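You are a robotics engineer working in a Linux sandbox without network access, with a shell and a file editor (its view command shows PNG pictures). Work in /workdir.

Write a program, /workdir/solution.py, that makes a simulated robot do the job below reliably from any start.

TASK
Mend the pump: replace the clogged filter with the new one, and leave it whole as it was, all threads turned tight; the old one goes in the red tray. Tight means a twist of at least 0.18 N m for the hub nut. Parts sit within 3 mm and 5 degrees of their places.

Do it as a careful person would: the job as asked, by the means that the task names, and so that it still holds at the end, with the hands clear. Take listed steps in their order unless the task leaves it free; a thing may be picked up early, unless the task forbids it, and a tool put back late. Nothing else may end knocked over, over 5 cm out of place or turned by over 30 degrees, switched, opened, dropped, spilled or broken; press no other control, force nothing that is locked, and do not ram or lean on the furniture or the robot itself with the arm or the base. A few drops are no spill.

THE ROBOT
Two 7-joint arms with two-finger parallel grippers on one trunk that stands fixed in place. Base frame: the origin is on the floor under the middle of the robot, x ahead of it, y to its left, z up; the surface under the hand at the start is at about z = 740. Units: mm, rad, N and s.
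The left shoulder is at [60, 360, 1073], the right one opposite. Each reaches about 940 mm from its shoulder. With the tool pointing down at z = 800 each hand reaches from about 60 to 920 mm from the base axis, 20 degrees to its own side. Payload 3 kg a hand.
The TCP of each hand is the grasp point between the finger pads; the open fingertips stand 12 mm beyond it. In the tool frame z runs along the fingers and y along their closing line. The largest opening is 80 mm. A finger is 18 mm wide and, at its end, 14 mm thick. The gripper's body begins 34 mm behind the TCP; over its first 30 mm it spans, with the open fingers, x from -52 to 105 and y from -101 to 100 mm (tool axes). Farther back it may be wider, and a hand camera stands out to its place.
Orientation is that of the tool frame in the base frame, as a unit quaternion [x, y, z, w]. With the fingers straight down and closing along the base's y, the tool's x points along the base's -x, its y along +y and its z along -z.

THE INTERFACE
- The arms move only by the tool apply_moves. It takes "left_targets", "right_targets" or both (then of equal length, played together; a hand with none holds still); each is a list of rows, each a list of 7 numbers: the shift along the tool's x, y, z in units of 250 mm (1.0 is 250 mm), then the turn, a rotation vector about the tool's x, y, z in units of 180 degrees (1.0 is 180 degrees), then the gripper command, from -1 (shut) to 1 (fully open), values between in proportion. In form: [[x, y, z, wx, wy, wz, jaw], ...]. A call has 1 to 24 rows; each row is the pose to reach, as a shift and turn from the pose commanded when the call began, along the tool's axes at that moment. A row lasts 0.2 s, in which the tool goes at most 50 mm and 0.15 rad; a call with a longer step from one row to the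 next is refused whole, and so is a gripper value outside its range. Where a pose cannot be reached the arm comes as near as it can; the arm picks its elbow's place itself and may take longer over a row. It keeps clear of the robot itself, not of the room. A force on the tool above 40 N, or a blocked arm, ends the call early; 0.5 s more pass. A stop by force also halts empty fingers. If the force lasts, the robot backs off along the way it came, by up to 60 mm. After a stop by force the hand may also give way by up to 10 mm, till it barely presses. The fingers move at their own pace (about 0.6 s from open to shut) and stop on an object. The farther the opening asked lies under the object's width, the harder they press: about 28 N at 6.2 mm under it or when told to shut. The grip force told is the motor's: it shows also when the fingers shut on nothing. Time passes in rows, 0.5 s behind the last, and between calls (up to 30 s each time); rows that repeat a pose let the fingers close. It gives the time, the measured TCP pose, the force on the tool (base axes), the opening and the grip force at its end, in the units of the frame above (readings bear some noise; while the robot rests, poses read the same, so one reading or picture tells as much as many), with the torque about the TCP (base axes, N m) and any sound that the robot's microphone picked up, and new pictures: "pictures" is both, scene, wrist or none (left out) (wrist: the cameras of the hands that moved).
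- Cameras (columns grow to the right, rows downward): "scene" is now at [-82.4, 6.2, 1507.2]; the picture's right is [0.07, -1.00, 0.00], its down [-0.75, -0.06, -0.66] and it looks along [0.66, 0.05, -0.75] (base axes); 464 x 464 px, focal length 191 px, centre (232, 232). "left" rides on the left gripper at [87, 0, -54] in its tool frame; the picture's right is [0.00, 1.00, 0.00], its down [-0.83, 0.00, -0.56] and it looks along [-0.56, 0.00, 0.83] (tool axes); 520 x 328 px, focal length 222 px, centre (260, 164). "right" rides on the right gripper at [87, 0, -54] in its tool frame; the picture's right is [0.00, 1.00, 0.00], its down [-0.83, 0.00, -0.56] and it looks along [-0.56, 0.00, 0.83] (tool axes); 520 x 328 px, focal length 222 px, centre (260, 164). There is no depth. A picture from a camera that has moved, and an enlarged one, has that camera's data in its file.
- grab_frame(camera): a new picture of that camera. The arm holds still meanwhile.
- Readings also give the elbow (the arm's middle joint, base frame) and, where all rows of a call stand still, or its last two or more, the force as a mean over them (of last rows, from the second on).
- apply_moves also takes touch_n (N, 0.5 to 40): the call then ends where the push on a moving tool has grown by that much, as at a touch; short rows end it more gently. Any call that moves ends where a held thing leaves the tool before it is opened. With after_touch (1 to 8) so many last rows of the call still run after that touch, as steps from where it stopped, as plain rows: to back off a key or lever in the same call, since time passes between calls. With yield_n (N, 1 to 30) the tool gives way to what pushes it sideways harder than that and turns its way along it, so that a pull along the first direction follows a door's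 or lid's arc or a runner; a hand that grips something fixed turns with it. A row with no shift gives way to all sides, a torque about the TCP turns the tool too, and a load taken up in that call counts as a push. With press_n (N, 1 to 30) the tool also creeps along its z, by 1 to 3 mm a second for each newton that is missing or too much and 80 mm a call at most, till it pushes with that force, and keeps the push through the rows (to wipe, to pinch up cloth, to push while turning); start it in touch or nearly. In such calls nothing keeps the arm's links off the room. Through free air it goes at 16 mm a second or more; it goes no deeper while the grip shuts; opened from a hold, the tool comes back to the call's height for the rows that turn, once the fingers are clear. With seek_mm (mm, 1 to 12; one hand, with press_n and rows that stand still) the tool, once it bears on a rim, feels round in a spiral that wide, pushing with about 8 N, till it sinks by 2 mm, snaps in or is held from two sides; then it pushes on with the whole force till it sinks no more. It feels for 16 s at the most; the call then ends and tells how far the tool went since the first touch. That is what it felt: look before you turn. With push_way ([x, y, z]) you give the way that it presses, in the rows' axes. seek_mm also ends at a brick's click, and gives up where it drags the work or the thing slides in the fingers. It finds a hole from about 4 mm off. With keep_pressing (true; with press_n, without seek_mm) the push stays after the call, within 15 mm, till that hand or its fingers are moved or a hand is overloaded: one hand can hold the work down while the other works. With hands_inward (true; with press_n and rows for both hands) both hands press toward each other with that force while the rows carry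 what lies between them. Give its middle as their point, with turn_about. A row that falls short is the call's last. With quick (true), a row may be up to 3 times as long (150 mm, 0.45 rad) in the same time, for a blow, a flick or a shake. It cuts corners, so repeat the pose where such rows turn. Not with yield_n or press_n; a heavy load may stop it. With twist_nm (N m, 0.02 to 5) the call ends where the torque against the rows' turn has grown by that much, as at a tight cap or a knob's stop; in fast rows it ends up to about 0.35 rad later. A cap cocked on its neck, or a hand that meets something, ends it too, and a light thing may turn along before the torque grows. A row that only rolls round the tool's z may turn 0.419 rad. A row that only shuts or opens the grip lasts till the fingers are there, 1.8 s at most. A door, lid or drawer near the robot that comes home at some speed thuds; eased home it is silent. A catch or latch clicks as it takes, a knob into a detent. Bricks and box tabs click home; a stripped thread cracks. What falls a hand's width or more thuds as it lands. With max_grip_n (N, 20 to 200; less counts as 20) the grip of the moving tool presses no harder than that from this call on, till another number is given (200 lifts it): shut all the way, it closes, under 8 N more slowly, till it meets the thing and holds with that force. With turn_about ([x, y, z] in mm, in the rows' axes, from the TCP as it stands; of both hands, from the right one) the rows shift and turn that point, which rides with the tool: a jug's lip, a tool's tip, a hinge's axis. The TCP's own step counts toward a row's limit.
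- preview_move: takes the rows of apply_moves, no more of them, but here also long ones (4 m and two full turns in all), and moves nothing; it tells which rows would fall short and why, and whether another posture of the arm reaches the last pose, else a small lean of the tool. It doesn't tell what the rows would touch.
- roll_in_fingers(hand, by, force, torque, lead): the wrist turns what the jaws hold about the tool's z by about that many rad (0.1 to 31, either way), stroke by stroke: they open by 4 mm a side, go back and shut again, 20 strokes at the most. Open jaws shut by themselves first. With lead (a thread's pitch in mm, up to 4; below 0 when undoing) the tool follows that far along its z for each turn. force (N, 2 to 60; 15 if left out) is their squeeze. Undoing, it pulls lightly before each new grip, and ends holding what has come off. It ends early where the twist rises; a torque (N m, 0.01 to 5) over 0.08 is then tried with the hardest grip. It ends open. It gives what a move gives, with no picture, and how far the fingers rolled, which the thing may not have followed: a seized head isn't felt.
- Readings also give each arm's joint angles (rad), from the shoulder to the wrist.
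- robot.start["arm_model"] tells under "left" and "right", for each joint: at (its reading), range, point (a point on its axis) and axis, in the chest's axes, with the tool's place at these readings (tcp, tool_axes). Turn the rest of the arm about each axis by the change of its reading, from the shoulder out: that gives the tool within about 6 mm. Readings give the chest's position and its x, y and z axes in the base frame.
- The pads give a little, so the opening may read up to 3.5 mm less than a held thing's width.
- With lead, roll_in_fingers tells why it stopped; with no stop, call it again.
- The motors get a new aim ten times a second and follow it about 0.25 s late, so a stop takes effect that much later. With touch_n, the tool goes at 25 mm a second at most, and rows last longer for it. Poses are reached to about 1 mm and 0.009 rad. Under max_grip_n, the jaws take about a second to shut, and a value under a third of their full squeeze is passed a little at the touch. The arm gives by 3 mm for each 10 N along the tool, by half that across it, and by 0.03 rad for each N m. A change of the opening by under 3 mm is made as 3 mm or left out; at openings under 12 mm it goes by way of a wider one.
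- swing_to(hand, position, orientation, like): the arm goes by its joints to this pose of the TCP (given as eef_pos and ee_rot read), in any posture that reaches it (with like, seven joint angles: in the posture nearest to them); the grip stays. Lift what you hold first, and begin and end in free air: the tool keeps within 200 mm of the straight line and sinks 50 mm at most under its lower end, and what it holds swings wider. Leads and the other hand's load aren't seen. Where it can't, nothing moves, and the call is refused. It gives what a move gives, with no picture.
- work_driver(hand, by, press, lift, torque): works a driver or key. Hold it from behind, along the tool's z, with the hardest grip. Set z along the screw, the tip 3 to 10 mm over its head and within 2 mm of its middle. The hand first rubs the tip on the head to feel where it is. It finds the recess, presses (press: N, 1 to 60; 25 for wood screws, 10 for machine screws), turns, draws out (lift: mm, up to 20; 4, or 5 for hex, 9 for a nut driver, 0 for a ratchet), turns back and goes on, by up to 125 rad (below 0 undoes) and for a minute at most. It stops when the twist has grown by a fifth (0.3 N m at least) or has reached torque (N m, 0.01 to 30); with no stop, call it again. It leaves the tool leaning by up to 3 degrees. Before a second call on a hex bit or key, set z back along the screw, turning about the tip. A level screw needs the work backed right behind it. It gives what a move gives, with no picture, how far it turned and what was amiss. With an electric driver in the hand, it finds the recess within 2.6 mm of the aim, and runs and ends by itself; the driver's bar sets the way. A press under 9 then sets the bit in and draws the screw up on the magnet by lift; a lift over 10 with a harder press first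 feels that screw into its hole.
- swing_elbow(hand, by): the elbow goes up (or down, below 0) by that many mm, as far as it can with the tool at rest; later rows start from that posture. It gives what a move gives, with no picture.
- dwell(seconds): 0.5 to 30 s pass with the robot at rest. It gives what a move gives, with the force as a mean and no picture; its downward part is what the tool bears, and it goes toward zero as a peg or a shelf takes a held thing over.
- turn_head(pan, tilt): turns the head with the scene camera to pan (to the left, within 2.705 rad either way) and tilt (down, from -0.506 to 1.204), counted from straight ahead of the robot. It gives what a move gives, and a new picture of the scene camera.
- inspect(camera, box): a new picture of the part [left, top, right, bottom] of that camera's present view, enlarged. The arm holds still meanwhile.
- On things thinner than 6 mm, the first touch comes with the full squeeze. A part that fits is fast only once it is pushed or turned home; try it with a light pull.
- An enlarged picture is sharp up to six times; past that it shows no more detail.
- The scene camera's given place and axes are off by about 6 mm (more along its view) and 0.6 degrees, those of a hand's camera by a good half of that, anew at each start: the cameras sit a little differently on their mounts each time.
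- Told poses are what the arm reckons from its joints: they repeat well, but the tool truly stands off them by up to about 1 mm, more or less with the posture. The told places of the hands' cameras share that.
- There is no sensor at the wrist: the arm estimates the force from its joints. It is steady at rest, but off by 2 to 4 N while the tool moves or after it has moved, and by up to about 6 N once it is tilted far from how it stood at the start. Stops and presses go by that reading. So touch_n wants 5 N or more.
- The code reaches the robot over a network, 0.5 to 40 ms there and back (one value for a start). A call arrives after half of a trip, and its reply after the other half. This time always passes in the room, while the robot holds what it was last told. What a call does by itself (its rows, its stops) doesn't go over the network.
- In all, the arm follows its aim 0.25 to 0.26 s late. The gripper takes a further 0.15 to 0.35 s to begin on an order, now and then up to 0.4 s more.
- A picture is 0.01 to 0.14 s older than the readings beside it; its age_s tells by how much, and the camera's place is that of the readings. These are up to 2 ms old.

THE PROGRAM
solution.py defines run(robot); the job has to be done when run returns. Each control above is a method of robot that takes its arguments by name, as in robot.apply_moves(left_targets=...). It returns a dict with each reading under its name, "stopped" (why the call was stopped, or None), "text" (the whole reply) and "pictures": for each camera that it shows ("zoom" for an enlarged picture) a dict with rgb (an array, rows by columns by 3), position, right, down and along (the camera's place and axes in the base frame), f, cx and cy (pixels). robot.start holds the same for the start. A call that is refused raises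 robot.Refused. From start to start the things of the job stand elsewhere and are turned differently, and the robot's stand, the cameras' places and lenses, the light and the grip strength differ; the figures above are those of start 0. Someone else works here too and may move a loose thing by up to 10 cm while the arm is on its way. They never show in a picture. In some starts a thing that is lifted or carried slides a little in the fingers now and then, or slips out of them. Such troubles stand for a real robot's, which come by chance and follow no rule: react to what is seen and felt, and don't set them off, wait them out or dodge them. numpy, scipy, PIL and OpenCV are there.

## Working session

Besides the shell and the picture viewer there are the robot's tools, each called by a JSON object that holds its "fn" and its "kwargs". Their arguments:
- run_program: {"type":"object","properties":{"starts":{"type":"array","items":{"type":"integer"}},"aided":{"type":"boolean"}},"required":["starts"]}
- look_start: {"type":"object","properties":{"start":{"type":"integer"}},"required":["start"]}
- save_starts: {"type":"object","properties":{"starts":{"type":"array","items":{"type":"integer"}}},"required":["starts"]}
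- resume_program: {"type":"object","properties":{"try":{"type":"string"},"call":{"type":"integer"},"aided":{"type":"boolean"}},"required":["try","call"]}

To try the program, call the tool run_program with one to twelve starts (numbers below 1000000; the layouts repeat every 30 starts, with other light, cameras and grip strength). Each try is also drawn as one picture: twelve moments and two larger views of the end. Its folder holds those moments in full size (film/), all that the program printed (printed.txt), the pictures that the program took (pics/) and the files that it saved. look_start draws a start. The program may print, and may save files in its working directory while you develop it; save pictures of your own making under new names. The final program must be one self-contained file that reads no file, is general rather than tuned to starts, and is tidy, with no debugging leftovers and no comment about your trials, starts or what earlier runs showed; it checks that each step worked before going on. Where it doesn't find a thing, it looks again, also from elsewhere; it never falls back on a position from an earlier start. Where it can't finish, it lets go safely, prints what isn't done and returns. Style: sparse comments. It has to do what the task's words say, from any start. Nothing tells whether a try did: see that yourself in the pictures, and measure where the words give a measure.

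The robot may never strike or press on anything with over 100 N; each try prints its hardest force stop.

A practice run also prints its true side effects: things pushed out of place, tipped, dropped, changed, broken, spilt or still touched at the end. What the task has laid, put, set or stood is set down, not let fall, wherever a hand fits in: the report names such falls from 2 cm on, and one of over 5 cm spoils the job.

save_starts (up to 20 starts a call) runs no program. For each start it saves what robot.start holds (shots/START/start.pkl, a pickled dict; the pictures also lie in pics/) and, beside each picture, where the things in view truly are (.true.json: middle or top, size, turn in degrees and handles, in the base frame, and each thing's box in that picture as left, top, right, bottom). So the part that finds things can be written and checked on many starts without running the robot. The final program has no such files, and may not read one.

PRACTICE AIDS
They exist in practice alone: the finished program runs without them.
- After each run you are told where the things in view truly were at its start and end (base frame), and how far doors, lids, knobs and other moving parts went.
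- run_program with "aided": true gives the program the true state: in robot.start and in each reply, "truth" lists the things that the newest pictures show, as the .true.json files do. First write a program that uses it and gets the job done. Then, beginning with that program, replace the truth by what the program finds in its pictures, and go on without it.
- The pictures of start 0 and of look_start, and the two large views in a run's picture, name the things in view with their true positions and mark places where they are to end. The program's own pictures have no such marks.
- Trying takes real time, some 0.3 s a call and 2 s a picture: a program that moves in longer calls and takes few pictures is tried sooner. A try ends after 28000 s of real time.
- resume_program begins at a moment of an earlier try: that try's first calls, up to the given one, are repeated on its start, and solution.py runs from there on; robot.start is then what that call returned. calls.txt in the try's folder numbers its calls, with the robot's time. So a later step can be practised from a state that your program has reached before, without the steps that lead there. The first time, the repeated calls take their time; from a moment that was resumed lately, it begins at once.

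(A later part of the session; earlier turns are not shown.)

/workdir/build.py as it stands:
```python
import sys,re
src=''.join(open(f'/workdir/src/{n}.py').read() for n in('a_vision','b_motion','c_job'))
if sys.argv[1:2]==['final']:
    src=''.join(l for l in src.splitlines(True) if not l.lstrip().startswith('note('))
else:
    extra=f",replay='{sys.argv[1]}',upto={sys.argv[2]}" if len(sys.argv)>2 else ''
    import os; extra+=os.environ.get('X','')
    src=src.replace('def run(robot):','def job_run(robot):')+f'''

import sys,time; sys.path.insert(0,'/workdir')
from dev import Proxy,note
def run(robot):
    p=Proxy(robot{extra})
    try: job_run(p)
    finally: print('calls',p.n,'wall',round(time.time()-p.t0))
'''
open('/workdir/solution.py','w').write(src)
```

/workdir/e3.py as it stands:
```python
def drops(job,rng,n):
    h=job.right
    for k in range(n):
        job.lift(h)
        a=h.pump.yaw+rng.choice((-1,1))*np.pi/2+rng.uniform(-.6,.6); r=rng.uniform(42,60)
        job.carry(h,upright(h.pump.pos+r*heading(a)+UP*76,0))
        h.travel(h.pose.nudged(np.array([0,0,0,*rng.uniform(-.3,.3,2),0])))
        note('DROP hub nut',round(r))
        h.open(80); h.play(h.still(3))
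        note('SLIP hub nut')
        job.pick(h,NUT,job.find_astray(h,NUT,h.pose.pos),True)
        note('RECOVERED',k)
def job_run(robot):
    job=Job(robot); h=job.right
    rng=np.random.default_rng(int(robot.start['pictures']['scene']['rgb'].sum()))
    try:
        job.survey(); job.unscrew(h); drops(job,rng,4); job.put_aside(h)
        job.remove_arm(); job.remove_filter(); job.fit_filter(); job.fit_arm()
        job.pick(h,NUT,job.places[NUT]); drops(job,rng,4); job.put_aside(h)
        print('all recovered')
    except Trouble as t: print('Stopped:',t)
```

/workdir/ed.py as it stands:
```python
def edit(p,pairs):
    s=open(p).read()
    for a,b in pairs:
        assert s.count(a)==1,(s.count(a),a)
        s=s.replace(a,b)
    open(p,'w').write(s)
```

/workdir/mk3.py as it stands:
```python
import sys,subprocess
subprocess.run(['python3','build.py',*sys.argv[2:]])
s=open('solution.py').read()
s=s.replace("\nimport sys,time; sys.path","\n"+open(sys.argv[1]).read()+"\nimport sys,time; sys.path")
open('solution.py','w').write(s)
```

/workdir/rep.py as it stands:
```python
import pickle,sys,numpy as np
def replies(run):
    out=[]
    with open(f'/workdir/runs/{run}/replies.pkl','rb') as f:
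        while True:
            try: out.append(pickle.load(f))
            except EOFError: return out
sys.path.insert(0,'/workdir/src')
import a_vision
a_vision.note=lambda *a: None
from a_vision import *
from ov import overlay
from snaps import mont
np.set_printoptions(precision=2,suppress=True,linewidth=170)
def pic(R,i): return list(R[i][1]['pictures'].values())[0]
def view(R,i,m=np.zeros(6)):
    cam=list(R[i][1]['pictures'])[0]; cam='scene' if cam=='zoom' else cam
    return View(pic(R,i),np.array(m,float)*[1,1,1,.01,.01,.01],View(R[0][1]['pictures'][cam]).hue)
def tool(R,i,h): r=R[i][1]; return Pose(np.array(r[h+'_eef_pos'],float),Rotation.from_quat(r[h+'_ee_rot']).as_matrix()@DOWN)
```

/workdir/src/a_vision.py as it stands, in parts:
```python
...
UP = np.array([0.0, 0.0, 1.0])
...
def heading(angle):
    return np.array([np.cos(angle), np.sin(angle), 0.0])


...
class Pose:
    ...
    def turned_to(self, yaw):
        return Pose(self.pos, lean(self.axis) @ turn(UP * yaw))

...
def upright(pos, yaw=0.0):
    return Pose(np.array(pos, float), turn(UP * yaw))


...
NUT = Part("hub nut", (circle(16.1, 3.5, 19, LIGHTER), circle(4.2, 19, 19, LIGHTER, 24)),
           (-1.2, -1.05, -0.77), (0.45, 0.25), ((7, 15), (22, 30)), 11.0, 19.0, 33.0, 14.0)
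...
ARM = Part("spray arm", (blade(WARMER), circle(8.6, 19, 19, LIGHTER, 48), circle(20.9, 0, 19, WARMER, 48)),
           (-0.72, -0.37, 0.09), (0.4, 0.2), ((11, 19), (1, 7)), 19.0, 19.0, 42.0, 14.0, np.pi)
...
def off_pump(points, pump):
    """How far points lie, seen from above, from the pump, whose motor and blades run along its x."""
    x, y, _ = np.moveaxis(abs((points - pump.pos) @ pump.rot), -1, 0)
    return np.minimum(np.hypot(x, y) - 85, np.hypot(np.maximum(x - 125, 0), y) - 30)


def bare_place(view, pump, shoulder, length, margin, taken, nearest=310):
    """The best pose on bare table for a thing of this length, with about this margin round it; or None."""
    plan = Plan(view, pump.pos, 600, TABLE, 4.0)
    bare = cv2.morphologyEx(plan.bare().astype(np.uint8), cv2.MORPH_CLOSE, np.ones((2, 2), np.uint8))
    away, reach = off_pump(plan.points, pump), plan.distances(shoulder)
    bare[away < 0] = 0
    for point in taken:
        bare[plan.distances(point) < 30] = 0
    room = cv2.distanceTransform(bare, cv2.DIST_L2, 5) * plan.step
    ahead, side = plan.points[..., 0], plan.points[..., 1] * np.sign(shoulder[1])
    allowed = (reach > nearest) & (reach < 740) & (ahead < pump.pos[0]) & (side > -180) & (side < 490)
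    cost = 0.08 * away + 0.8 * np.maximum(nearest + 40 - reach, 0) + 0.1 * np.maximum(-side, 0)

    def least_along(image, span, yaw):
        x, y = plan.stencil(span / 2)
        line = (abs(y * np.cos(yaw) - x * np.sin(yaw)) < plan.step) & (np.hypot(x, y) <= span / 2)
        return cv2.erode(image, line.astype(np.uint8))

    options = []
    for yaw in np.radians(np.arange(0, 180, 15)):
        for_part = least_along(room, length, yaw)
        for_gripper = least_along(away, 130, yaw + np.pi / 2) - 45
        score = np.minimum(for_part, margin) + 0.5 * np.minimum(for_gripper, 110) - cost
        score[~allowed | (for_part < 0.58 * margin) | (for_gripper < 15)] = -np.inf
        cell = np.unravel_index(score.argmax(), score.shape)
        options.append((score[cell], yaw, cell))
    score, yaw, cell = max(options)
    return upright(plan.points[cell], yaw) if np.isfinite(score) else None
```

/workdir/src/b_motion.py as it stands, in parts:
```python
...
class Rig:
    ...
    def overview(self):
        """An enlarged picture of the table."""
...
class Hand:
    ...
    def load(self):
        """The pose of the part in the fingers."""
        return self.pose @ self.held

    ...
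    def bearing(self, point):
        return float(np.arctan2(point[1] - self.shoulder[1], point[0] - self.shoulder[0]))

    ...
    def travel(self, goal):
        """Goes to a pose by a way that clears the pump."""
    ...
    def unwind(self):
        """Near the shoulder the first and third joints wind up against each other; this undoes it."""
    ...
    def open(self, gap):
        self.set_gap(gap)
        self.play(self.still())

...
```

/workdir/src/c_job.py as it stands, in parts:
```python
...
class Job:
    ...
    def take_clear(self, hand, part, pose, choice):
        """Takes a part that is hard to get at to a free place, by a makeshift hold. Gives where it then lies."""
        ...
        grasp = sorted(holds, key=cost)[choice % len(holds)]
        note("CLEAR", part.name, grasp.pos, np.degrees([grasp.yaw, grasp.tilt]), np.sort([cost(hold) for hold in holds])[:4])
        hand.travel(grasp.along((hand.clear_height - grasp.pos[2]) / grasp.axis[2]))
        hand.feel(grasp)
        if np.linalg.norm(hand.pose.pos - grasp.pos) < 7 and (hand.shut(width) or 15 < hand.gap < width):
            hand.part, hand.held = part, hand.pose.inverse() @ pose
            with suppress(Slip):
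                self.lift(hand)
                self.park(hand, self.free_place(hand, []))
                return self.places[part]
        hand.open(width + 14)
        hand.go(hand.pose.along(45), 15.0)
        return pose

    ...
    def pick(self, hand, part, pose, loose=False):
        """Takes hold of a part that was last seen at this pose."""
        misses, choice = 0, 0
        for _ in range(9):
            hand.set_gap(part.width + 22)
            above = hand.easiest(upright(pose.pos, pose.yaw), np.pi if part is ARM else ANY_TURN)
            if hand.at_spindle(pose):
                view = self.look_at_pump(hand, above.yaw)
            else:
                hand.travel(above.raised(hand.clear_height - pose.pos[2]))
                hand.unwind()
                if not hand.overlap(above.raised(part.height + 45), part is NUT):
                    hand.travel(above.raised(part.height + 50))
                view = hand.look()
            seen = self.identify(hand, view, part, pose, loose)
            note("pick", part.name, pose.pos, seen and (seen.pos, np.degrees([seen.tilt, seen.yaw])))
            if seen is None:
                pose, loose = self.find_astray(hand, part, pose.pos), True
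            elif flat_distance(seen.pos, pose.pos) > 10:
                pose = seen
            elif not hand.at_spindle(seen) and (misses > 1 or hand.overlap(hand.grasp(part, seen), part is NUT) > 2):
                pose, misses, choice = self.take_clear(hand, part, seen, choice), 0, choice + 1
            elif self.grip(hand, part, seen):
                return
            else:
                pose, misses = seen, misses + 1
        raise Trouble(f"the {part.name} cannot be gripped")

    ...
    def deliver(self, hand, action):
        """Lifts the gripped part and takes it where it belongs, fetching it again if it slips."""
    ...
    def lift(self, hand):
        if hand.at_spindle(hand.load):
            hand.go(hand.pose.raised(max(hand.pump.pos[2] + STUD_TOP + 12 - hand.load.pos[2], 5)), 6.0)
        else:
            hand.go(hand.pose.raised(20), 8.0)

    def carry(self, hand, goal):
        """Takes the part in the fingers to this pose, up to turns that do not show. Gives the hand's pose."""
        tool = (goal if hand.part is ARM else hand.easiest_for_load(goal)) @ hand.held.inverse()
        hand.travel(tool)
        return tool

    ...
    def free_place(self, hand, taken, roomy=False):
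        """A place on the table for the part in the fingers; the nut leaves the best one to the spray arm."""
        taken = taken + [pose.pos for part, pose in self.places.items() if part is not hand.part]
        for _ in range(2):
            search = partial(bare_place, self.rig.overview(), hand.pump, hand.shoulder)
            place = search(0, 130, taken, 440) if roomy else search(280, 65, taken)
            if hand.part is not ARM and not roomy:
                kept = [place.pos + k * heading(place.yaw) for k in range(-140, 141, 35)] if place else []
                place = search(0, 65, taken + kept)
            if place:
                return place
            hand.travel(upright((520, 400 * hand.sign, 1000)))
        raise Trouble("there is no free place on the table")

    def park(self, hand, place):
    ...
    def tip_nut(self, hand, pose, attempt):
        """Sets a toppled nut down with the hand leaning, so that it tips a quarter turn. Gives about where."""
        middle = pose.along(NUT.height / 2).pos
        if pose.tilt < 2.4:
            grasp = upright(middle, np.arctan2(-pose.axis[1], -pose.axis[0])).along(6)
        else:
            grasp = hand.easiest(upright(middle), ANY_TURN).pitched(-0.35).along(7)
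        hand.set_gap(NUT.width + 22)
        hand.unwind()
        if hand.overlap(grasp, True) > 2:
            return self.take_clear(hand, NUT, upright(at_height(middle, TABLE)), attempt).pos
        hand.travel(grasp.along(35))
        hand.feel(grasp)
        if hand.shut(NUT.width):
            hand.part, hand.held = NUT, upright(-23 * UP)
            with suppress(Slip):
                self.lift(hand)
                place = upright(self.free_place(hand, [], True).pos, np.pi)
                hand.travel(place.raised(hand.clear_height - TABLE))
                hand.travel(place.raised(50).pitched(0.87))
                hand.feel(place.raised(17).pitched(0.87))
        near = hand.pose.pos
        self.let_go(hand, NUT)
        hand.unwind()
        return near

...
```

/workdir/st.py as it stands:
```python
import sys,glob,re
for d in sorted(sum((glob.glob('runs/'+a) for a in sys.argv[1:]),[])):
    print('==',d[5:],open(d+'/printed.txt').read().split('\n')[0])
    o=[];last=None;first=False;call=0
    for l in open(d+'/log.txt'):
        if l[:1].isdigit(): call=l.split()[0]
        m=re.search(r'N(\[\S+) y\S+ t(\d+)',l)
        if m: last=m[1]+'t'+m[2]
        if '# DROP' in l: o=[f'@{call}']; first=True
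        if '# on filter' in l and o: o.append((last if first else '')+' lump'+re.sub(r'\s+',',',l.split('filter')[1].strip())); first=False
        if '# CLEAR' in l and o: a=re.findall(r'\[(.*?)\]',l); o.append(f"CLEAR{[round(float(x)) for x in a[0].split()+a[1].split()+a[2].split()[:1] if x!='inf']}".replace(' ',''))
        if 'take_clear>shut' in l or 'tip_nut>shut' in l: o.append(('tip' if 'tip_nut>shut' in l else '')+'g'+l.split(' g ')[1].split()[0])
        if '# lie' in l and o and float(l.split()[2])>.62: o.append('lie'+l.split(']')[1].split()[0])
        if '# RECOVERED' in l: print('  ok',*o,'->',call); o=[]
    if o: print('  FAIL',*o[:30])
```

```bash
cd /workdir && cat > ch.py <<'EOF'
from ed import edit
edit('src/a_vision.py',[
('''taken, nearest=310):
    """The best pose on bare table for a thing of this length, with about this margin round it; or None."""''',
'''taken, inset=0):
    """The best pose on bare table for a thing of this length, with about this margin round it; or None.

    The inset keeps it that much farther from the robot.
    """'''),
('''    allowed = (reach > nearest) & (reach < 740) & (ahead < pump.pos[0]) & (side > -180) & (side < 490)
''','''    allowed = (reach > 310 + inset) & (reach < 740) & (ahead > 190 + inset) & (ahead < pump.pos[0])
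    allowed &= (side > -180) & (side < 490)
'''),
('np.maximum(nearest + 40 - reach, 0)','np.maximum(350 + inset - reach, 0)'),
])
edit('src/c_job.py',[
('search(0, 130, taken, 440) if roomy','search(0, 130, taken, 130) if roomy'),
('''                place = upright(self.free_place(hand, [], True).pos, np.pi)
''','''                place = self.free_place(hand, [], True)
                place = place.turned_to(hand.bearing(place.pos) - 2.3 * hand.sign)
'''),
('''                pose, misses, choice = self.take_clear(hand, part, seen, choice), 0, choice + 1
''','''                pose = self.take_clear(hand, part, seen, choice)
                loose, misses, choice = False, 0, choice + 1
'''),
])
edit('e3.py',[('''        job.lift(h)
''','''        job.deliver(h,lambda: None)
'''),('rng.uniform(-.6,.6); r=rng.uniform(42,60)','rng.uniform(-.8,.8); r=rng.uniform(45,130)'),
("a=h.pump.yaw+rng.choice((-1,1))*np.pi/2+","a=h.bearing(h.pump.pos)+np.pi+"),
("*rng.uniform(-.3,.3,2),0])))","*rng.uniform(-.2,.2,1),rng.uniform(-.7,0),0])))"),
("*heading(a)+UP*76,0))","*heading(a)+UP*90,0))"),
])
EOF
python3 ch.py && python3 mk3.py e3.py
```

```text
(no output)
```

{"fn": "run_program", "kwargs": {"starts": [45,55,57,59,43,53], "aided": true}}

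```text
start 45: the program ran to its end; ended at 1133 s after 738 calls; force stops 0; side effects: none; picture: runs/041_start45/film.png
truly, at the start (base frame, mm): dishwasher pump middle [493.0, -46.0, 801.0], turned -72.0 degrees; new filter middle [547.0, 333.0, 763.0], turned -64.0 degrees; blue spray arm middle [487.0, -27.0, 838.0], turned -72.0 degrees; hub nut middle [487.0, -27.0, 857.0], turned -72.0 degrees; clogged filter middle [487.0, -27.0, 809.0], turned -72.0 degrees; dwp scrap top [495.0, -355.0, 744.0], turned -91.0 degrees; spare part board middle [570.0, 268.0, 744.0], turned -107.0 degrees; red tray middle [495.0, -355.0, 752.0], turned -91.0 degrees; pump leaflet middle [846.0, 64.0, 873.0], turned -93.0 degrees
truly, at the end (base frame, mm): dishwasher pump middle [493.0, -45.0, 801.0], turned -72.0 degrees; new filter middle [487.0, -27.0, 810.0], turned -133.0 degrees; blue spray arm middle [487.0, -26.0, 838.0], turned -72.0 degrees; hub nut middle [271.0, 154.0, 749.0], turned 64.0 degrees; clogged filter middle [496.0, -353.0, 759.0], turned -108.0 degrees; dwp scrap top [495.0, -355.0, 744.0], turned -91.0 degrees; spare part board middle [570.0, 268.0, 744.0], turned -107.0 degrees; kitchen scale middle [570.0, 755.0, 889.0], turned 90.0 degrees
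all recovered
calls 738 wall 1036

start 55: the program ran to its end; ended at 1022 s after 636 calls; force stops 2, the hardest at 40 N; side effects: none; picture: runs/041_start55/film.png
truly, at the start (base frame, mm): dishwasher pump middle [610.0, -38.0, 801.0], turned -46.0 degrees; new filter middle [725.0, 243.0, 763.0], turned 75.0 degrees; blue spray arm middle [596.0, -24.0, 838.0], turned -46.0 degrees; hub nut middle [596.0, -24.0, 857.0], turned -46.0 degrees; clogged filter middle [596.0, -24.0, 809.0], turned -46.0 degrees; dwp scrap top [686.0, -375.0, 744.0], turned -108.0 degrees; spare part board middle [657.0, 246.0, 744.0], turned -84.0 degrees; pump leaflet middle [934.0, 75.0, 873.0], turned -86.0 degrees; red tray middle [686.0, -375.0, 752.0], turned -108.0 degrees
truly, at the end (base frame, mm): dishwasher pump middle [610.0, -38.0, 801.0], turned -46.0 degrees; new filter middle [597.0, -24.0, 810.0], turned 74.0 degrees; blue spray arm middle [597.0, -24.0, 838.0], turned -47.0 degrees; hub nut middle [589.0, -287.0, 755.0], turned -46.0 degrees; clogged filter middle [678.0, -363.0, 759.0], turned -82.0 degrees; dwp scrap top [675.0, -364.0, 744.0], turned -108.0 degrees; red tray middle [675.0, -364.0, 752.0], turned -108.0 degrees; spare part board middle [657.0, 246.0, 744.0], turned -84.0 degrees; kitchen scale middle [670.0, 755.0, 889.0], turned 90.0 degrees
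Stopped: the hub nut does not come upright
calls 636 wall 895

start 57: the program ran to its end; ended at 419 s after 253 calls; force stops 1, the hardest at 44 N; side effects: dwp nut is still touched; dwp arm is still touched; picture: runs/041_start57/film.png
truly, at the start (base frame, mm): dishwasher pump middle [566.0, -134.0, 801.0], turned -98.0 degrees; new filter middle [624.0, 123.0, 763.0], turned 160.0 degrees; blue spray arm middle [568.0, -115.0, 838.0], turned -98.0 degrees; hub nut middle [568.0, -115.0, 857.0], turned -98.0 degrees; clogged filter middle [568.0, -115.0, 809.0], turned -98.0 degrees; dwp scrap top [656.0, -484.0, 744.0], turned -62.0 degrees; red tray middle [656.0, -484.0, 752.0], turned -62.0 degrees; spare part board middle [613.0, 170.0, 744.0], turned -88.0 degrees
truly, at the end (base frame, mm): dishwasher pump middle [565.0, -134.0, 801.0], turned -98.0 degrees; new filter middle [624.0, 123.0, 763.0], turned 160.0 degrees; blue spray arm middle [568.0, -115.0, 839.0], turned -98.0 degrees; hub nut middle [519.0, -356.0, 804.0], turned -14.0 degrees; clogged filter middle [568.0, -115.0, 809.0], turned -98.0 degrees; dwp scrap top [656.0, -484.0, 744.0], turned -62.0 degrees; red tray middle [656.0, -484.0, 752.0], turned -62.0 degrees; kitchen scale middle [620.0, 655.0, 889.0], turned 90.0 degrees; spare part board middle [613.0, 170.0, 744.0], turned -88.0 degrees; pump leaflet middle [888.0, -113.0, 873.0], turned -80.0 degrees
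Stopped: the right hand is blocked
calls 253 wall 388

start 59: the program ran to its end; ended at 228 s after 135 calls; force stops 0; side effects: none; picture: runs/041_start59/film.png
truly, at the start (base frame, mm): dishwasher pump middle [530.0, -118.0, 801.0], turned -64.0 degrees; new filter middle [595.0, 198.0, 763.0], turned -128.0 degrees; blue spray arm middle [521.0, -101.0, 838.0], turned -64.0 degrees; hub nut middle [521.0, -101.0, 857.0], turned -64.0 degrees; clogged filter middle [521.0, -101.0, 809.0], turned -64.0 degrees; dwp scrap top [641.0, -423.0, 744.0], turned -71.0 degrees; spare part board middle [590.0, 132.0, 744.0], turned -91.0 degrees; red tray middle [641.0, -423.0, 752.0], turned -71.0 degrees
truly, at the end (base frame, mm): dishwasher pump middle [529.0, -118.0, 801.0], turned -64.0 degrees; new filter middle [595.0, 198.0, 763.0], turned -128.0 degrees; blue spray arm middle [522.0, -101.0, 838.0], turned -68.0 degrees; hub nut middle [344.0, 57.0, 754.0], turned 50.0 degrees; clogged filter middle [521.0, -101.0, 809.0], turned -64.0 degrees; dwp scrap top [641.0, -423.0, 744.0], turned -71.0 degrees; spare part board middle [590.0, 132.0, 744.0], turned -91.0 degrees; kitchen scale middle [620.0, 655.0, 889.0], turned 90.0 degrees
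Stopped: the hub nut has slipped
calls 135 wall 223

start 43: the program ran to its end; ended at 784 s after 497 calls; force stops 0; side effects: none; picture: runs/041_start43/film.png
truly, at the start (base frame, mm): dishwasher pump middle [558.0, 60.0, 801.0], turned -126.0 degrees; new filter middle [515.0, 400.0, 763.0], turned 120.0 degrees; blue spray arm middle [569.0, 76.0, 838.0], turned -126.0 degrees; hub nut middle [569.0, 76.0, 857.0], turned -126.0 degrees; clogged filter middle [569.0, 76.0, 809.0], turned -126.0 degrees; dwp scrap top [570.0, -272.0, 744.0], turned -95.0 degrees; red tray middle [570.0, -272.0, 752.0], turned -95.0 degrees; spare part board middle [562.0, 404.0, 744.0], turned -73.0 degrees; pump leaflet middle [845.0, 150.0, 873.0], turned -84.0 degrees
truly, at the end (base frame, mm): dishwasher pump middle [557.0, 60.0, 801.0], turned -128.0 degrees; new filter middle [569.0, 75.0, 810.0], turned 112.0 degrees; blue spray arm middle [569.0, 75.0, 838.0], turned -128.0 degrees; hub nut middle [357.0, -152.0, 749.0], turned -15.0 degrees; clogged filter middle [573.0, -270.0, 759.0], turned -158.0 degrees; dwp scrap top [570.0, -272.0, 744.0], turned -95.0 degrees; red tray middle [570.0, -272.0, 752.0], turned -95.0 degrees; spare part board middle [562.0, 404.0, 744.0], turned -73.0 degrees
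Stopped: a pose is out of reach
calls 497 wall 772

start 53: the program ran to its end; ended at 1054 s after 729 calls; force stops 0; side effects: none; picture: runs/041_start53/film.png
truly, at the start (base frame, mm): dishwasher pump middle [697.0, -42.0, 801.0], turned -122.0 degrees; new filter middle [632.0, 254.0, 763.0], turned 20.0 degrees; blue spray arm middle [707.0, -26.0, 838.0], turned -122.0 degrees; hub nut middle [707.0, -26.0, 857.0], turned -122.0 degrees; clogged filter middle [707.0, -26.0, 809.0], turned -122.0 degrees; dwp scrap top [697.0, -376.0, 744.0], turned -80.0 degrees; red tray middle [697.0, -376.0, 752.0], turned -80.0 degrees; spare part board middle [603.0, 251.0, 744.0], turned -98.0 degrees
truly, at the end (base frame, mm): dishwasher pump middle [697.0, -42.0, 801.0], turned -122.0 degrees; new filter middle [707.0, -26.0, 809.0], turned -1.0 degrees; blue spray arm middle [707.0, -26.0, 838.0], turned -102.0 degrees; hub nut middle [528.0, -370.0, 749.0], turned 117.0 degrees; clogged filter middle [700.0, -376.0, 759.0], turned -141.0 degrees; dwp scrap top [697.0, -377.0, 744.0], turned -80.0 degrees; red tray middle [697.0, -377.0, 752.0], turned -80.0 degrees; spare part board middle [603.0, 251.0, 744.0], turned -98.0 degrees; kitchen scale middle [670.0, 755.0, 889.0], turned 90.0 degrees
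truly, parts that move: iron heat dial turns from 0 (shut) to 270 (open) degrees: 0 at the start, 0 to 0 on the way, 0 at the end
all recovered
calls 729 wall 997
```

```bash
cd /workdir && python3 st.py '041*' | cut -c1-330; for s in 57 43 59; do echo == $s; tail -n 12 runs/041_start$s/log.txt | grep -v "grab_frame\|inspect" | cut -c1-250; done
```

```text
== 041_start43 Stopped: a pose is out of reach
  ok @66 [541,108,813]t90 lump[206,662] CLEAR[543,113,822,150,17,9] g32.8  lump[232] lie90 tipg29.6  lump[238] lie2 -> 123
  ok @127 [538,97,813]t90 lump[245,865] CLEAR[537,102,822,150,17,9] g18.9  lump[206] lie91 tipg29.8  lump[184] lie2 -> 192
  ok @196 [502,71,810]t180 lump[1505] CLEAR[502,64,815,150,17,9] g30.0  lump[184] lie180 tipg29.8  lump[] lie92 tipg30.0  lump[] lie1 -> 282
  ok @286 [429,117,755]t90 lump[] lie90 tipg29.6  lump[] lie1 -> 335
  FAIL @466 [484,112,749]t0 lump[195] lie1 CLEAR[483,112,766,-30,1,13] g29.6
== 041_start45 all recovered
  ok @65 [448,-11,813]t90 lump[726] CLEAR[444,-8,821,30,0,19]  lump[731] CLEAR[445,-7,821,-150,0,20]  lump[735] CLEAR[444,-7,821,180,17,19] g29.6  lump[] lie90 tipg29.6  lump[] lie1 -> 136
  ok @140 [447,-13,813]t90 lump[539] CLEAR[442,-6,821,30,0,18]  lump[578] CLEAR[443,-7,821,-150,0,18]  lump[528] CLEAR[442,-7,821,180,17,17] g29.6  lump[] lie91 tipg30.0  lump[] lie1  lump[] lie1 -> 231
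  ok @235 [413,-196,749]t180 lump[] lie179 tipg30.8  lump[] lie92 tipg30.0  lump[] lie1 -> 297
  ok @301 [390,78,755]t90 lump[] lie90 CLEAR[390,78,763,0,17,13] g32.4  lump[] lie90 tipg29.6  lump[] lie1 -> 383
  ok @522 [322,-60,755]t90 lump[] lie91 tipg30.0  lump[] lie1 -> 564
  ok @568 [358,-142,755]t90 lump[] lie91 CLEAR[358,-141,756,90,0,5] g30.4  lump[] lie90 tipg29.6  lump[] lie1 -> 663
  ok @667 [359,-92,755]t90 lump[] lie90 tipg29.6  lump[] lie1 -> 707
  ok @711 [396,-130,749]t0 lump[] lie1 -> 727
== 041_start53 all recovered
  ok @72 [311,266,755]t90 lump[] lie90 tipg29.6  lump[] lie1 -> 125
  ok @129 [637,-121,844]t5 lump[] -> 169
  ok @173 [754,-85,811]t180 lump[1093] CLEAR[752,-82,814,120,0,7] g30.8  lump[] lie179 tipg30.0  lump[] lie93 tipg30.0  lump[] lie1 -> 249
  ok @253 [671,-67,852]t0 lump[380]  lump[371] -> 283
  ok @414 [630,-219,749]t180 lump[] lie179 tipg31.9  lump[] lie92 tipg29.6  lump[] lie1 -> 485
  ok @489 [665,-44,813]t90 lump[825] CLEAR[659,-50,821,150,0,19]  lump[612] CLEAR[662,-43,821,-30,0,18] g29.6  lump[] lie90 tipg29.6  lump[] lie1 -> 554
  ok @558 [482,39,749]t0 lump[] lie1 -> 588
  ok @592 [309,-61,755]t90 lump[] lie90 tipg29.6  lump[] lie1 -> 701
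== 041_start55 Stopped: the hub nut does not come upright
  ok @66 [499,-57,749]t0 lump[] lie1 CLEAR[498,-58,757,30,18,7] g32.2 -> 107
  ok @111 [583,-147,749]t180 lump[] lie179 tipg31.6  lump[] lie93 tipg30.1  lump[] lie1 -> 170
  ok @174 [562,-39,813]t90 lump[553] CLEAR[555,-38,821,30,17,13] g32.9  lump[] lie90 tipg29.8  lump[] lie1 -> 232
  ok @236 [493,-42,749]t0 lump[] lie1 CLEAR[492,-42,758,30,17,8] g32.2 -> 275
  ok @411 [570,-47,813]t90 lump[880] CLEAR[570,-47,821,30,17,17] g29.8  lump[] lie90 tipg29.8  lump[] lie1 -> 467
  ok @471 [433,-1,749]t0 lump[] lie1 -> 489
  FAIL @493 [569,-48,813]t90 lump[832] CLEAR[569,-46,821,30,17,17] g32.5  lump[] lie92 tipg0.0  lump[] lie92 tipg0.0  lump[] tipg0.0  lump[] lie90 tipg0.0  lump[] tipg0.0  lump[] lie90 tipg0.0  lump[] lie90 tipg0.0
== 041_start57 Stopped: the right hand is blocked
  ok @66 [427,-92,749]t180 lump[] lie179 tipg31.0  lump[] lie91 tipg29.9  lump[] lie179 tipg29.9  lump[] lie91 tipg29.9  lump[] lie2 -> 169
  FAIL @173 [478,-158,900]t8 lump[] lie179 tipg31.7  lump[] lie179 tipg31.0  lump[] lie179 tipg31.7  lump[] lie91 tipg30.2
== 041_start59 Stopped: the hub nut has slipped
  ok @65 [471,-53,816]t90 lump[507] CLEAR[468,-54,822,30,0,21]  lump[549] CLEAR[468,-55,822,30,17,20] g30.5  lump[] lie89 tipg29.8  lump[] lie1 -> 132
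== 57
  TRUE N[329,33,755] y107 t90 f734
248 410.5 tip_nut>lift>go r 4  [327.7, 33.0, 781.3] q3,7 0.253 -2.185 F [-0.2, -0.5, 0.1] Tz -0.04 g 30.2 
  TRUE N[329,33,775] y107 t90 f754
250 411.9 tip_nut>travel>go r 4  [328.0, 33.2, 899.4] q3,7 0.45 -2.381 F [-0.6, -1.1, 0.4] Tz 0.0 g 30.2 
  TRUE N[330,33,893] y107 t90 f872
251 414.6 tip_nut>travel>go r 11  [512.8, -354.3, 901.4] q3,7 -0.017 -2.302 F [-0.5, -1.2, -1.2] Tz -0.01 g 30.2 
  TRUE N[514,-356,895] y46 t90 f874
252 416.7 tip_nut>travel>go r 8  [512.1, -355.1, 900.0] q3,7 0.059 -0.649 F [-1.0, 1.0, -0.2] Tz -0.01 g 30.2 
  TRUE N[515,-359,897] y-19 t40 f876
253 419.0 tip_nut>travel>go r 9  [515.4, -352.3, 807.0] q3,7 0.023 -0.188 F [-0.5, 0.4, 2.2] Tz -0.02 g 30.2 stopped in row 9 (right hand): the force on the tool passed 
  TRUE A[568,-115,839] y-98 t5 f816 N[519,-356,804] y-14 t42 f782
== 43
490 770.4 carry>travel>go r 4  [353.8, -156.9, 903.9] q3,7 -0.094 -1.072 F [-1.2, -2.6, 0.7] Tz 0.1 g 29.4 
  TRUE N[357,-153,886] y-15 t1 f877
491 772.6 carry>travel>go r 8  [353.9, -155.8, 805.0] q3,7 -0.628 -2.334 F [-0.1, -0.1, 0.5] Tz 0.07 g 29.4 
  TRUE N[357,-152,787] y-15 t1 f778
492 777.1 set_down>lower>feel r 20 {'touch_n': 7.0} [354.0, -155.2, 767.1] q3,7 -0.623 -2.381 F [-0.6, -1.8, 2.4] Tz -0.01 g 29.4 stopped in row 20 (right hand): the force on the tool change
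  TRUE N[357,-152,750] y-15 t0 f740
493 778.3 set_down>lower>feel r 3 {'touch_n': 7.0} [354.0, -155.2, 767.1] q3,7 -0.623 -2.381 F [-0.8, -1.3, 4.2] Tz -0.01 g 29.4 stopped in row 3 (right hand): the force on the tool changed
494 779.4 set_down>let_go>open r 1  [354.0, -155.2, 767.1] q3,7 -0.623 -2.381 F [-0.7, -1.2, 3.8] Tz -0.01 g 49.6 
  TRUE N[357,-152,749] y-15 t0 f740
495 780.4 set_down>let_go>go r 2  [342.5, -168.4, 808.7] q3,7 -0.67 -2.398 F [-1.8, -1.9, -0.3] Tz 0.07 g 49.6 
496 782.1 pick>travel>go r 3  [342.7, -168.0, 888.7] q3,7 -1.131 -1.962 F [-0.2, -1.1, 0.9] Tz 0.01 g 55.4 
497 783.5 pick>travel>go r 4  [353.5, -155.4, 888.8] q3,7 -2.115 -2.95 F [-0.2, -1.5, -0.2] Tz 0.05 g 55.4  right hand out of reach, approached as far as the arm can=row 3 (row 3: joint 1, 6 at its end (1 is at the shoulder); short by 5.0 mm and 0.08
== 59
130 222.8 pick>grip>feel r 12 {'touch_n': 7.0} [368.9, 173.4, 755.5] q3,7 -0.222 -0.501 F [0.3, 0.6, 1.3] Tz 0.08 g 54.7 
131 224.0 pick>grip>shut r 1  [368.8, 173.4, 755.6] q3,7 -0.222 -0.501 F [0.3, 0.5, 1.3] Tz 0.09 g 32.4 
  TRUE N[369,174,750] y124 t0 f740
  # grip hub nut [ -0.34   0.   -14.52] (array([ -0.34,   0.  , -14.52]), array([ -0.05,  -0.04, -77.66]))
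  # RECOVERED 0
133 225.3 drops>lift>go r 4  [369.0, 173.3, 774.9] q3,7 -0.232 -0.492 F [0.3, 0.0, -0.3] Tz 0.03 g 32.4 
  TRUE N[369,174,769] y124 t0 f759
134 226.6 carry>travel>go r 4  [368.6, 173.5, 892.0] q3,7 -0.284 -0.419 F [0.1, 0.0, 1.6] Tz -0.12 g 32.4 
  TRUE N[369,174,886] y123 t0 f876
135 228.0 carry>travel>go r 8  [421.0, 0.5, 901.0] q3,7 -0.468 -0.213 F [-0.3, 2.1, 1.8] Tz 0.04 g 0.0 stopped in row 5 (right hand): the held thing left the tool; heard=thud
  TRUE N[344,57,755] y50 t164 f739
```

```bash
cd /workdir && cat > ch.py <<'EOF'
from ed import edit
edit('src/c_job.py',[
('''        for _ in range(2):
            search = partial(bare_place, self.rig.overview(), hand.pump, hand.shoulder)
            place = search(0, 130, taken, 130) if roomy else search(280, 65, taken)
            if hand.part is not ARM and not roomy:
                kept = [place.pos + k * heading(place.yaw) for k in range(-140, 141, 35)] if place else []
                place = search(0, 65, taken + kept)
            if place:
                return place
            hand.travel(upright((520, 400 * hand.sign, 1000)))
''','''        for stand_aside in (roomy, True):
            if stand_aside:
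                hand.travel(upright((520, 400 * hand.sign, 1000)))
            search = partial(bare_place, self.rig.overview(), hand.pump, hand.shoulder)
            place = search(0, 130, taken, 130) if roomy else search(280, 65, taken)
            if hand.part is not ARM and not (roomy and place):
                kept = [place.pos + k * heading(place.yaw) for k in range(-140, 141, 35)] if place else []
                place = search(0, 65, taken + kept)
            if place:
                return place
'''),
('''                place = place.turned_to(hand.bearing(place.pos) - 2.3 * hand.sign)
''','''                place = place.turned_to(min(hand.bearing(place.pos) + 2.9, np.pi))
'''),
('''                self.park(hand, self.free_place(hand, []))
                return self.places[part]
''','''                self.park(hand, self.free_place(hand, [], part is NUT))
                hand.unwind()
                return self.places[part]
'''),
])
EOF
python3 ch.py && cat > tz4.py <<'EOF'
from rep import *
import glob,re,os
seen={}
for d in sorted(glob.glob('runs/0[123]*')):
    run=os.path.basename(d); s=int(run.split('start')[1])%30
    if s in seen or not os.path.exists(d+'/replies.pkl'): continue
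    T=open(d+'/log.txt').read()
    m=re.search(r'# measure \d \[(.*?)\]',T); b=re.search(r'# blades (\S+)',T); c=re.search(r'^(\d+) inspect scene',T,re.M)
    if not(m and b and c) or int(c[1])>6: continue
    with open(d+'/replies.pkl','rb') as f: R=[pickle.load(f) for _ in range(int(c[1])+1)]
    pump=upright(np.array(m[1].split(),float),np.radians(float(b[1])))
    p=bare_place(view(R,int(c[1])),pump,np.array([60,-360,1073.]),0,130,[],130)
    seen[s]=1
    print(s,pump.pos[:2].round(),p and (p.pos[:2].round(),round(float(off_pump(p.pos,pump)))))
EOF
python3 tz4.py | sed 's/array//g' | paste - -
```

```text
1 [523. -50.] (([323.,  46.]), 137)	4 [624.  79.] (([392.,  -1.]), 160)
5 [526. -96.] (([342., 148.]), 157)	6 [669. -17.] (([ 541., -225.]), 159)
8 [637.  10.] (([ 533., -446.]), 321)	10 [477. -38.] (([321., 178.]), 112)
11 [624. -34.] (([380.,  -2.]), 161)	12 [538.  13.] (([326., 133.]), 159)
13 [569.  76.] (([341., 156.]), 157)	7 [574.  22.] (([ 526., -482.]), 351)
9 [582.  20.] (([334.,  36.]), 164)	14 [594.  15.] (([322.,  43.]), 163)
15 [487. -27.] (([327., 177.]), 118)	16 [599.   3.] (([343.,  31.]), 173)
17 [644.  41.] (([400.,  -3.]), 163)	18 [610. -21.] (([382.,  -1.]), 144)
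19 [688.  17.] (([444.,  -3.]), 160)	20 [525. -76.] (([397., 136.]), 163)
21 [635. -62.] (([395., -14.]), 160)	22 [567.  93.] (([331.,  37.]), 158)
23 [707. -27.] (([431.,  97.]), 218)	24 [577.  64.] (([337., 104.]), 158)
25 [596. -25.] (([ 508., -241.]), 148)	26 [567.  53.] (([ 535., -447.]), 359)
27 [ 568. -115.] (([372.,  33.]), 161)	28 [636.  46.] (([400., -18.]), 160)
29 [ 522. -101.] (([382., 179.]), 158)	0 [595.  35.] (([ 523., -489.]), 392)
2 [476.  22.] (([ 472., -202.]), 132)	3 [581.  18.] (([365.,  22.]), 131)
```

```bash
cd /workdir && python3 - <<'EOF'
from ed import edit
edit('e3.py',[('''        job.deliver(h,lambda: None)
''',''),("job.carry(h,upright(h.pump.pos+r*heading(a)+UP*90,0))","job.deliver(h,lambda: job.carry(h,upright(h.pump.pos+r*heading(a)+UP*90,0)))")])
EOF
python3 mk3.py e3.py
```

```text
(no output)
```

{"fn": "run_program", "kwargs": {"starts": [55,57,43,32,36,40], "aided": true}}

```text
start 55: the program ran to its end; ended at 274 s after 200 calls; force stops 0; side effects: none; picture: runs/042_start55/film.png
truly, at the start (base frame, mm): dishwasher pump middle [610.0, -38.0, 801.0], turned -46.0 degrees; new filter middle [725.0, 243.0, 763.0], turned 75.0 degrees; blue spray arm middle [596.0, -24.0, 838.0], turned -46.0 degrees; hub nut middle [596.0, -24.0, 857.0], turned -46.0 degrees; clogged filter middle [596.0, -24.0, 809.0], turned -46.0 degrees; dwp scrap top [686.0, -375.0, 744.0], turned -108.0 degrees; spare part board middle [657.0, 246.0, 744.0], turned -84.0 degrees; pump leaflet middle [934.0, 75.0, 873.0], turned -86.0 degrees; red tray middle [686.0, -375.0, 752.0], turned -108.0 degrees
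truly, at the end (base frame, mm): dishwasher pump middle [609.0, -38.0, 801.0], turned -46.0 degrees; new filter middle [725.0, 243.0, 763.0], turned 75.0 degrees; blue spray arm middle [597.0, -24.0, 838.0], turned -46.0 degrees; hub nut middle [533.0, -64.0, 755.0], turned 155.0 degrees; clogged filter middle [596.0, -24.0, 809.0], turned -46.0 degrees; dwp scrap top [686.0, -375.0, 744.0], turned -108.0 degrees; spare part board middle [657.0, 246.0, 744.0], turned -84.0 degrees; kitchen scale middle [670.0, 755.0, 889.0], turned 90.0 degrees; red tray middle [686.0, -375.0, 752.0], turned -108.0 degrees
Stopped: the hub nut is not to be found
calls 200 wall 286

start 57: the program ran to its end; ended at 982 s after 662 calls; force stops 0; side effects: none; picture: runs/042_start57/film.png
truly, at the start (base frame, mm): dishwasher pump middle [566.0, -134.0, 801.0], turned -98.0 degrees; new filter middle [624.0, 123.0, 763.0], turned 160.0 degrees; blue spray arm middle [568.0, -115.0, 838.0], turned -98.0 degrees; hub nut middle [568.0, -115.0, 857.0], turned -98.0 degrees; clogged filter middle [568.0, -115.0, 809.0], turned -98.0 degrees; dwp scrap top [656.0, -484.0, 744.0], turned -62.0 degrees; red tray middle [656.0, -484.0, 752.0], turned -62.0 degrees; spare part board middle [613.0, 170.0, 744.0], turned -88.0 degrees
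truly, at the end (base frame, mm): dishwasher pump middle [564.0, -135.0, 801.0], turned -97.0 degrees; new filter middle [567.0, -116.0, 810.0], turned 143.0 degrees; blue spray arm middle [567.0, -115.0, 838.0], turned -98.0 degrees; hub nut middle [520.0, -175.0, 756.0], turned -35.0 degrees; clogged filter middle [659.0, -485.0, 759.0], turned -136.0 degrees; dwp scrap top [656.0, -484.0, 744.0], turned -62.0 degrees; kitchen scale middle [620.0, 655.0, 889.0], turned 90.0 degrees; spare part board middle [613.0, 170.0, 744.0], turned -88.0 degrees
Stopped: the hub nut is not to be found
calls 662 wall 929

start 43: the program ran to its end; ended at 1165 s after 815 calls; force stops 0; side effects: none; picture: runs/042_start43/film.png
truly, at the start (base frame, mm): dishwasher pump middle [558.0, 60.0, 801.0], turned -126.0 degrees; new filter middle [515.0, 400.0, 763.0], turned 120.0 degrees; blue spray arm middle [569.0, 76.0, 838.0], turned -126.0 degrees; hub nut middle [569.0, 76.0, 857.0], turned -126.0 degrees; clogged filter middle [569.0, 76.0, 809.0], turned -126.0 degrees; dwp scrap top [570.0, -272.0, 744.0], turned -95.0 degrees; red tray middle [570.0, -272.0, 752.0], turned -95.0 degrees; spare part board middle [562.0, 404.0, 744.0], turned -73.0 degrees; pump leaflet middle [845.0, 150.0, 873.0], turned -84.0 degrees
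truly, at the end (base frame, mm): dishwasher pump middle [558.0, 60.0, 801.0], turned -126.0 degrees; new filter middle [569.0, 76.0, 810.0], turned 113.0 degrees; blue spray arm middle [570.0, 76.0, 838.0], turned -126.0 degrees; hub nut middle [342.0, -139.0, 749.0], turned 33.0 degrees; clogged filter middle [570.0, -272.0, 759.0], turned -157.0 degrees; dwp scrap top [570.0, -272.0, 744.0], turned -95.0 degrees; red tray middle [570.0, -272.0, 752.0], turned -95.0 degrees; spare part board middle [562.0, 404.0, 744.0], turned -73.0 degrees
all recovered
calls 815 wall 1073

start 32: the program ran to its end; ended at 411 s after 243 calls; force stops 1, the hardest at 40 N; side effects: none; picture: runs/042_start32/film.png
truly, at the start (base frame, mm): dishwasher pump middle [490.0, 8.0, 801.0], turned -46.0 degrees; new filter middle [625.0, 332.0, 763.0], turned 61.0 degrees; blue spray arm middle [476.0, 22.0, 838.0], turned -46.0 degrees; hub nut middle [476.0, 22.0, 857.0], turned -46.0 degrees; clogged filter middle [476.0, 22.0, 809.0], turned -46.0 degrees; dwp scrap top [609.0, -337.0, 744.0], turned -110.0 degrees; red tray middle [609.0, -337.0, 752.0], turned -110.0 degrees; spare part board middle [557.0, 307.0, 744.0], turned -77.0 degrees
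truly, at the end (base frame, mm): dishwasher pump middle [491.0, 7.0, 801.0], turned -46.0 degrees; new filter middle [625.0, 332.0, 763.0], turned 61.0 degrees; blue spray arm middle [478.0, 21.0, 838.0], turned -52.0 degrees; hub nut middle [465.0, -186.0, 749.0], turned 111.0 degrees; clogged filter middle [478.0, 21.0, 809.0], turned -46.0 degrees; dwp scrap top [609.0, -337.0, 744.0], turned -110.0 degrees; red tray middle [609.0, -337.0, 752.0], turned -110.0 degrees; spare part board middle [557.0, 307.0, 744.0], turned -77.0 degrees; kitchen scale middle [570.0, 805.0, 889.0], turned 90.0 degrees
Stopped: the hub nut does not come upright
calls 243 wall 399

start 36: the program ran to its end; ended at 366 s after 211 calls; force stops 0; side effects: none; picture: runs/042_start36/film.png
truly, at the start (base frame, mm): dishwasher pump middle [683.0, -30.0, 801.0], turned -42.0 degrees; new filter middle [773.0, 361.0, 763.0], turned -72.0 degrees; blue spray arm middle [669.0, -17.0, 838.0], turned -42.0 degrees; hub nut middle [669.0, -17.0, 857.0], turned -42.0 degrees; clogged filter middle [669.0, -17.0, 809.0], turned -42.0 degrees; dwp scrap top [734.0, -306.0, 744.0], turned -114.0 degrees; spare part board middle [689.0, 352.0, 744.0], turned -90.0 degrees; red tray middle [734.0, -306.0, 752.0], turned -114.0 degrees
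truly, at the end (base frame, mm): dishwasher pump middle [683.0, -29.0, 801.0], turned -41.0 degrees; new filter middle [773.0, 361.0, 763.0], turned -72.0 degrees; blue spray arm middle [669.0, -17.0, 838.0], turned -51.0 degrees; hub nut middle [550.0, -229.0, 749.0], turned -124.0 degrees; clogged filter middle [669.0, -16.0, 809.0], turned -41.0 degrees; dwp scrap top [734.0, -306.0, 744.0], turned -114.0 degrees; red tray middle [734.0, -306.0, 752.0], turned -114.0 degrees; spare part board middle [689.0, 352.0, 744.0], turned -90.0 degrees
Stopped: the hub nut cannot be gripped
calls 211 wall 356

start 40: the program ran to its end; ended at 367 s after 228 calls; force stops 0; side effects: none; picture: runs/042_start40/film.png
truly, at the start (base frame, mm): dishwasher pump middle [489.0, -52.0, 801.0], turned -52.0 degrees; new filter middle [574.0, 318.0, 763.0], turned 89.0 degrees; blue spray arm middle [477.0, -37.0, 838.0], turned -52.0 degrees; hub nut middle [477.0, -37.0, 857.0], turned -52.0 degrees; clogged filter middle [477.0, -37.0, 809.0], turned -52.0 degrees; dwp scrap top [513.0, -358.0, 744.0], turned -92.0 degrees; red tray middle [513.0, -358.0, 752.0], turned -92.0 degrees; spare part board middle [606.0, 236.0, 744.0], turned -96.0 degrees; pump leaflet middle [838.0, -1.0, 873.0], turned -98.0 degrees
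truly, at the end (base frame, mm): 
Stopped: a pose is out of reach
calls 228 wall 363
```

```bash
cd /workdir && python3 st.py '042*' | cut -c1-500; for s in 40; do echo == $s; tail -n 8 runs/042_start$s/log.txt | grep -v "grab_frame\|inspect" | cut -c1-250; done
```

```text
== 042_start32 Stopped: the hub nut does not come upright
  FAIL @66 [389,9,755]t90 lump[] lie90 CLEAR[390,9,756,30,0,24]  lump[] lie90 CLEAR[390,9,756,30,17,24]  lump[] lie90 CLEAR[390,9,763,30,0,23]  lump[] lie90 CLEAR[390,9,763,30,17,24]  lump[] lie90 CLEAR[390,9,756,0,0,25]  lump[] lie90 CLEAR[390,9,763,0,0,24]  lump[] lie90 CLEAR[390,9,756,0,17,24] g19.0  lump[] lie91 tipg29.8
== 042_start36 Stopped: the hub nut cannot be gripped
  ok @66 [569,-25,749]t0 lump[] lie1 CLEAR[568,-25,759,30,17,16] g30.4 -> 103
  FAIL @107 [559,56,749]t0 lump[] lie1 CLEAR[558,55,759,180,1,38] CLEAR[558,56,759,30,1,38] CLEAR[558,56,759,30,1,37] CLEAR[558,56,766,30,17,37] CLEAR[558,56,759,-150,1,38] CLEAR[558,55,766,180,1,38] CLEAR[558,56,759,0,1,38] CLEAR[558,55,766,30,1,38] CLEAR[558,56,766,180,17,38] g30.4
== 042_start40 Stopped: a pose is out of reach
  ok @66 [353,-54,749]t180 lump[] lie179 tipg30.0  lump[] lie90 tipg29.6  lump[] lie1 -> 144
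  ok @148 [431,-43,807]t0 lump[1069] CLEAR[428,-42,821,30,17,9] g30.0  lump[1169] CLEAR[420,-41,814,30,17,9] g30.4  lump[] lie1 -> 192
  FAIL @196 [401,-72,900]t31 lump[] lie180
== 042_start43 all recovered
  ok @66 [553,133,810]t13 lump[,169,1432] CLEAR[559,136,821,150,17,9] g31.7  lump[169] lie1 -> 102
  ok @106 [216,226,755]t90 lump[169] lie90 tipg29.6  lump[169] lie1 -> 194
  ok @198 [353,111,749]t0 lump[] lie1 -> 244
  ok @248 [457,10,752]t169 lump[206] CLEAR[455,14,764,2,29,15] g29.8  lump[169] lie179 tipg31.7  lump[169] lie90 tipg29.8  lump[] lie1 -> 355
  ok @485 [538,278,749]t0 lump[211] -> 622
  ok @626 [429,-28,749]t180 lump[] lie179 tipg31.1  lump[169] lie89 tipg29.8  lump[169] lie1 -> 700
  ok @704 [245,-10,749]t0 lump[169] lie1 -> 764
  ok @768 [497,81,810]t0 lump[1784] CLEAR[501,69,814,150,17,9]  lump[1770] CLEAR[501,68,821,150,17,9] g0.0  lump[169] lie1 -> 804
== 042_start55 Stopped: the hub nut is not to be found
  FAIL @66 [533,-64,755]t90 lump[]
== 042_start57 Stopped: the hub nut is not to be found
  ok @66 [435,-101,749]t0 lump[] lie1 -> 82
  ok @86 [493,-74,749]t0 lump[] CLEAR[492,-73,765,-30,1,16] g31.0  lump[] lie90 tipg29.9  lump[] lie1  lump[] lie1 -> 192
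  ok @196 [504,-91,816]t90 lump[1094] CLEAR[503,-88,815,30,17,9] g30.2  lump[] lie90 tipg29.5  lump[] lie1 -> 257
  ok @261 [536,-145,808]t180 lump[735] CLEAR[533,-145,822,0,17,19] g31.3  lump[] lie179 tipg31.7  lump[] lie90 tipg29.9  lump[] lie1 -> 352
  ok @485 [527,-122,813]t90 lump[839] CLEAR[529,-121,822,0,17,11] g32.8  lump[] lie89 tipg29.5  lump[] lie1 -> 548
  FAIL @552 [520,-175,756]t59 lump[]
== 40
223 364.0 look_from>travel>go r 3  [229.9, -192.9, 955.8] q3,7 1.162 -0.88 F [0.2, 0.3, -0.2] Tz 0.07 g 80.0  right hand out of reach, approached as far as the arm can=row 1 (row 1: joint 2, 4 at its end (1 is at the shoulder); short by 39.0 mm and 0
  # lie 0.93 [ 254.34 -151.66  761.39] 180 [0.93 0.29 0.25 0.25 0.25 0.21]
226 365.6 tip_nut>unwind>go r 2  [229.0, -193.0, 955.6] q3,7 1.159 -0.873 F [0.6, 0.1, -0.2] Tz 0.1 g 55.2 
227 366.3 find_astray>tip_nut>unwind r swing_to {'hand': 'right', 'position': [229.0, -193.0, 955.6], 'orientation': [-0.376, 0.927, 0.0, 0.001], 'like': [0.7794458527428567, -0.6849013316368235, 0.0, 3.033, 0.0, 1.765, 0.0]} [229.0, -193.0, 955.6] q
  # unwind [-0.209, -1.723, 1.162, 3.033, 1.182, 1.765, -0.88] [-0.201, -1.717, 1.159, 3.035, 1.178, 1.758, -0.873]
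228 367.0 tip_nut>travel>go r 6  [230.0, -190.8, 954.8] q3,7 1.169 -0.885 F [0.1, 0.3, -0.4] Tz 0.19 g 55.2  right hand out of reach, approached as far as the arm can=row 1 (row 1: joint 2, 4 at its end (1 is at the shoulder); short by 13.0 mm and 0.
```

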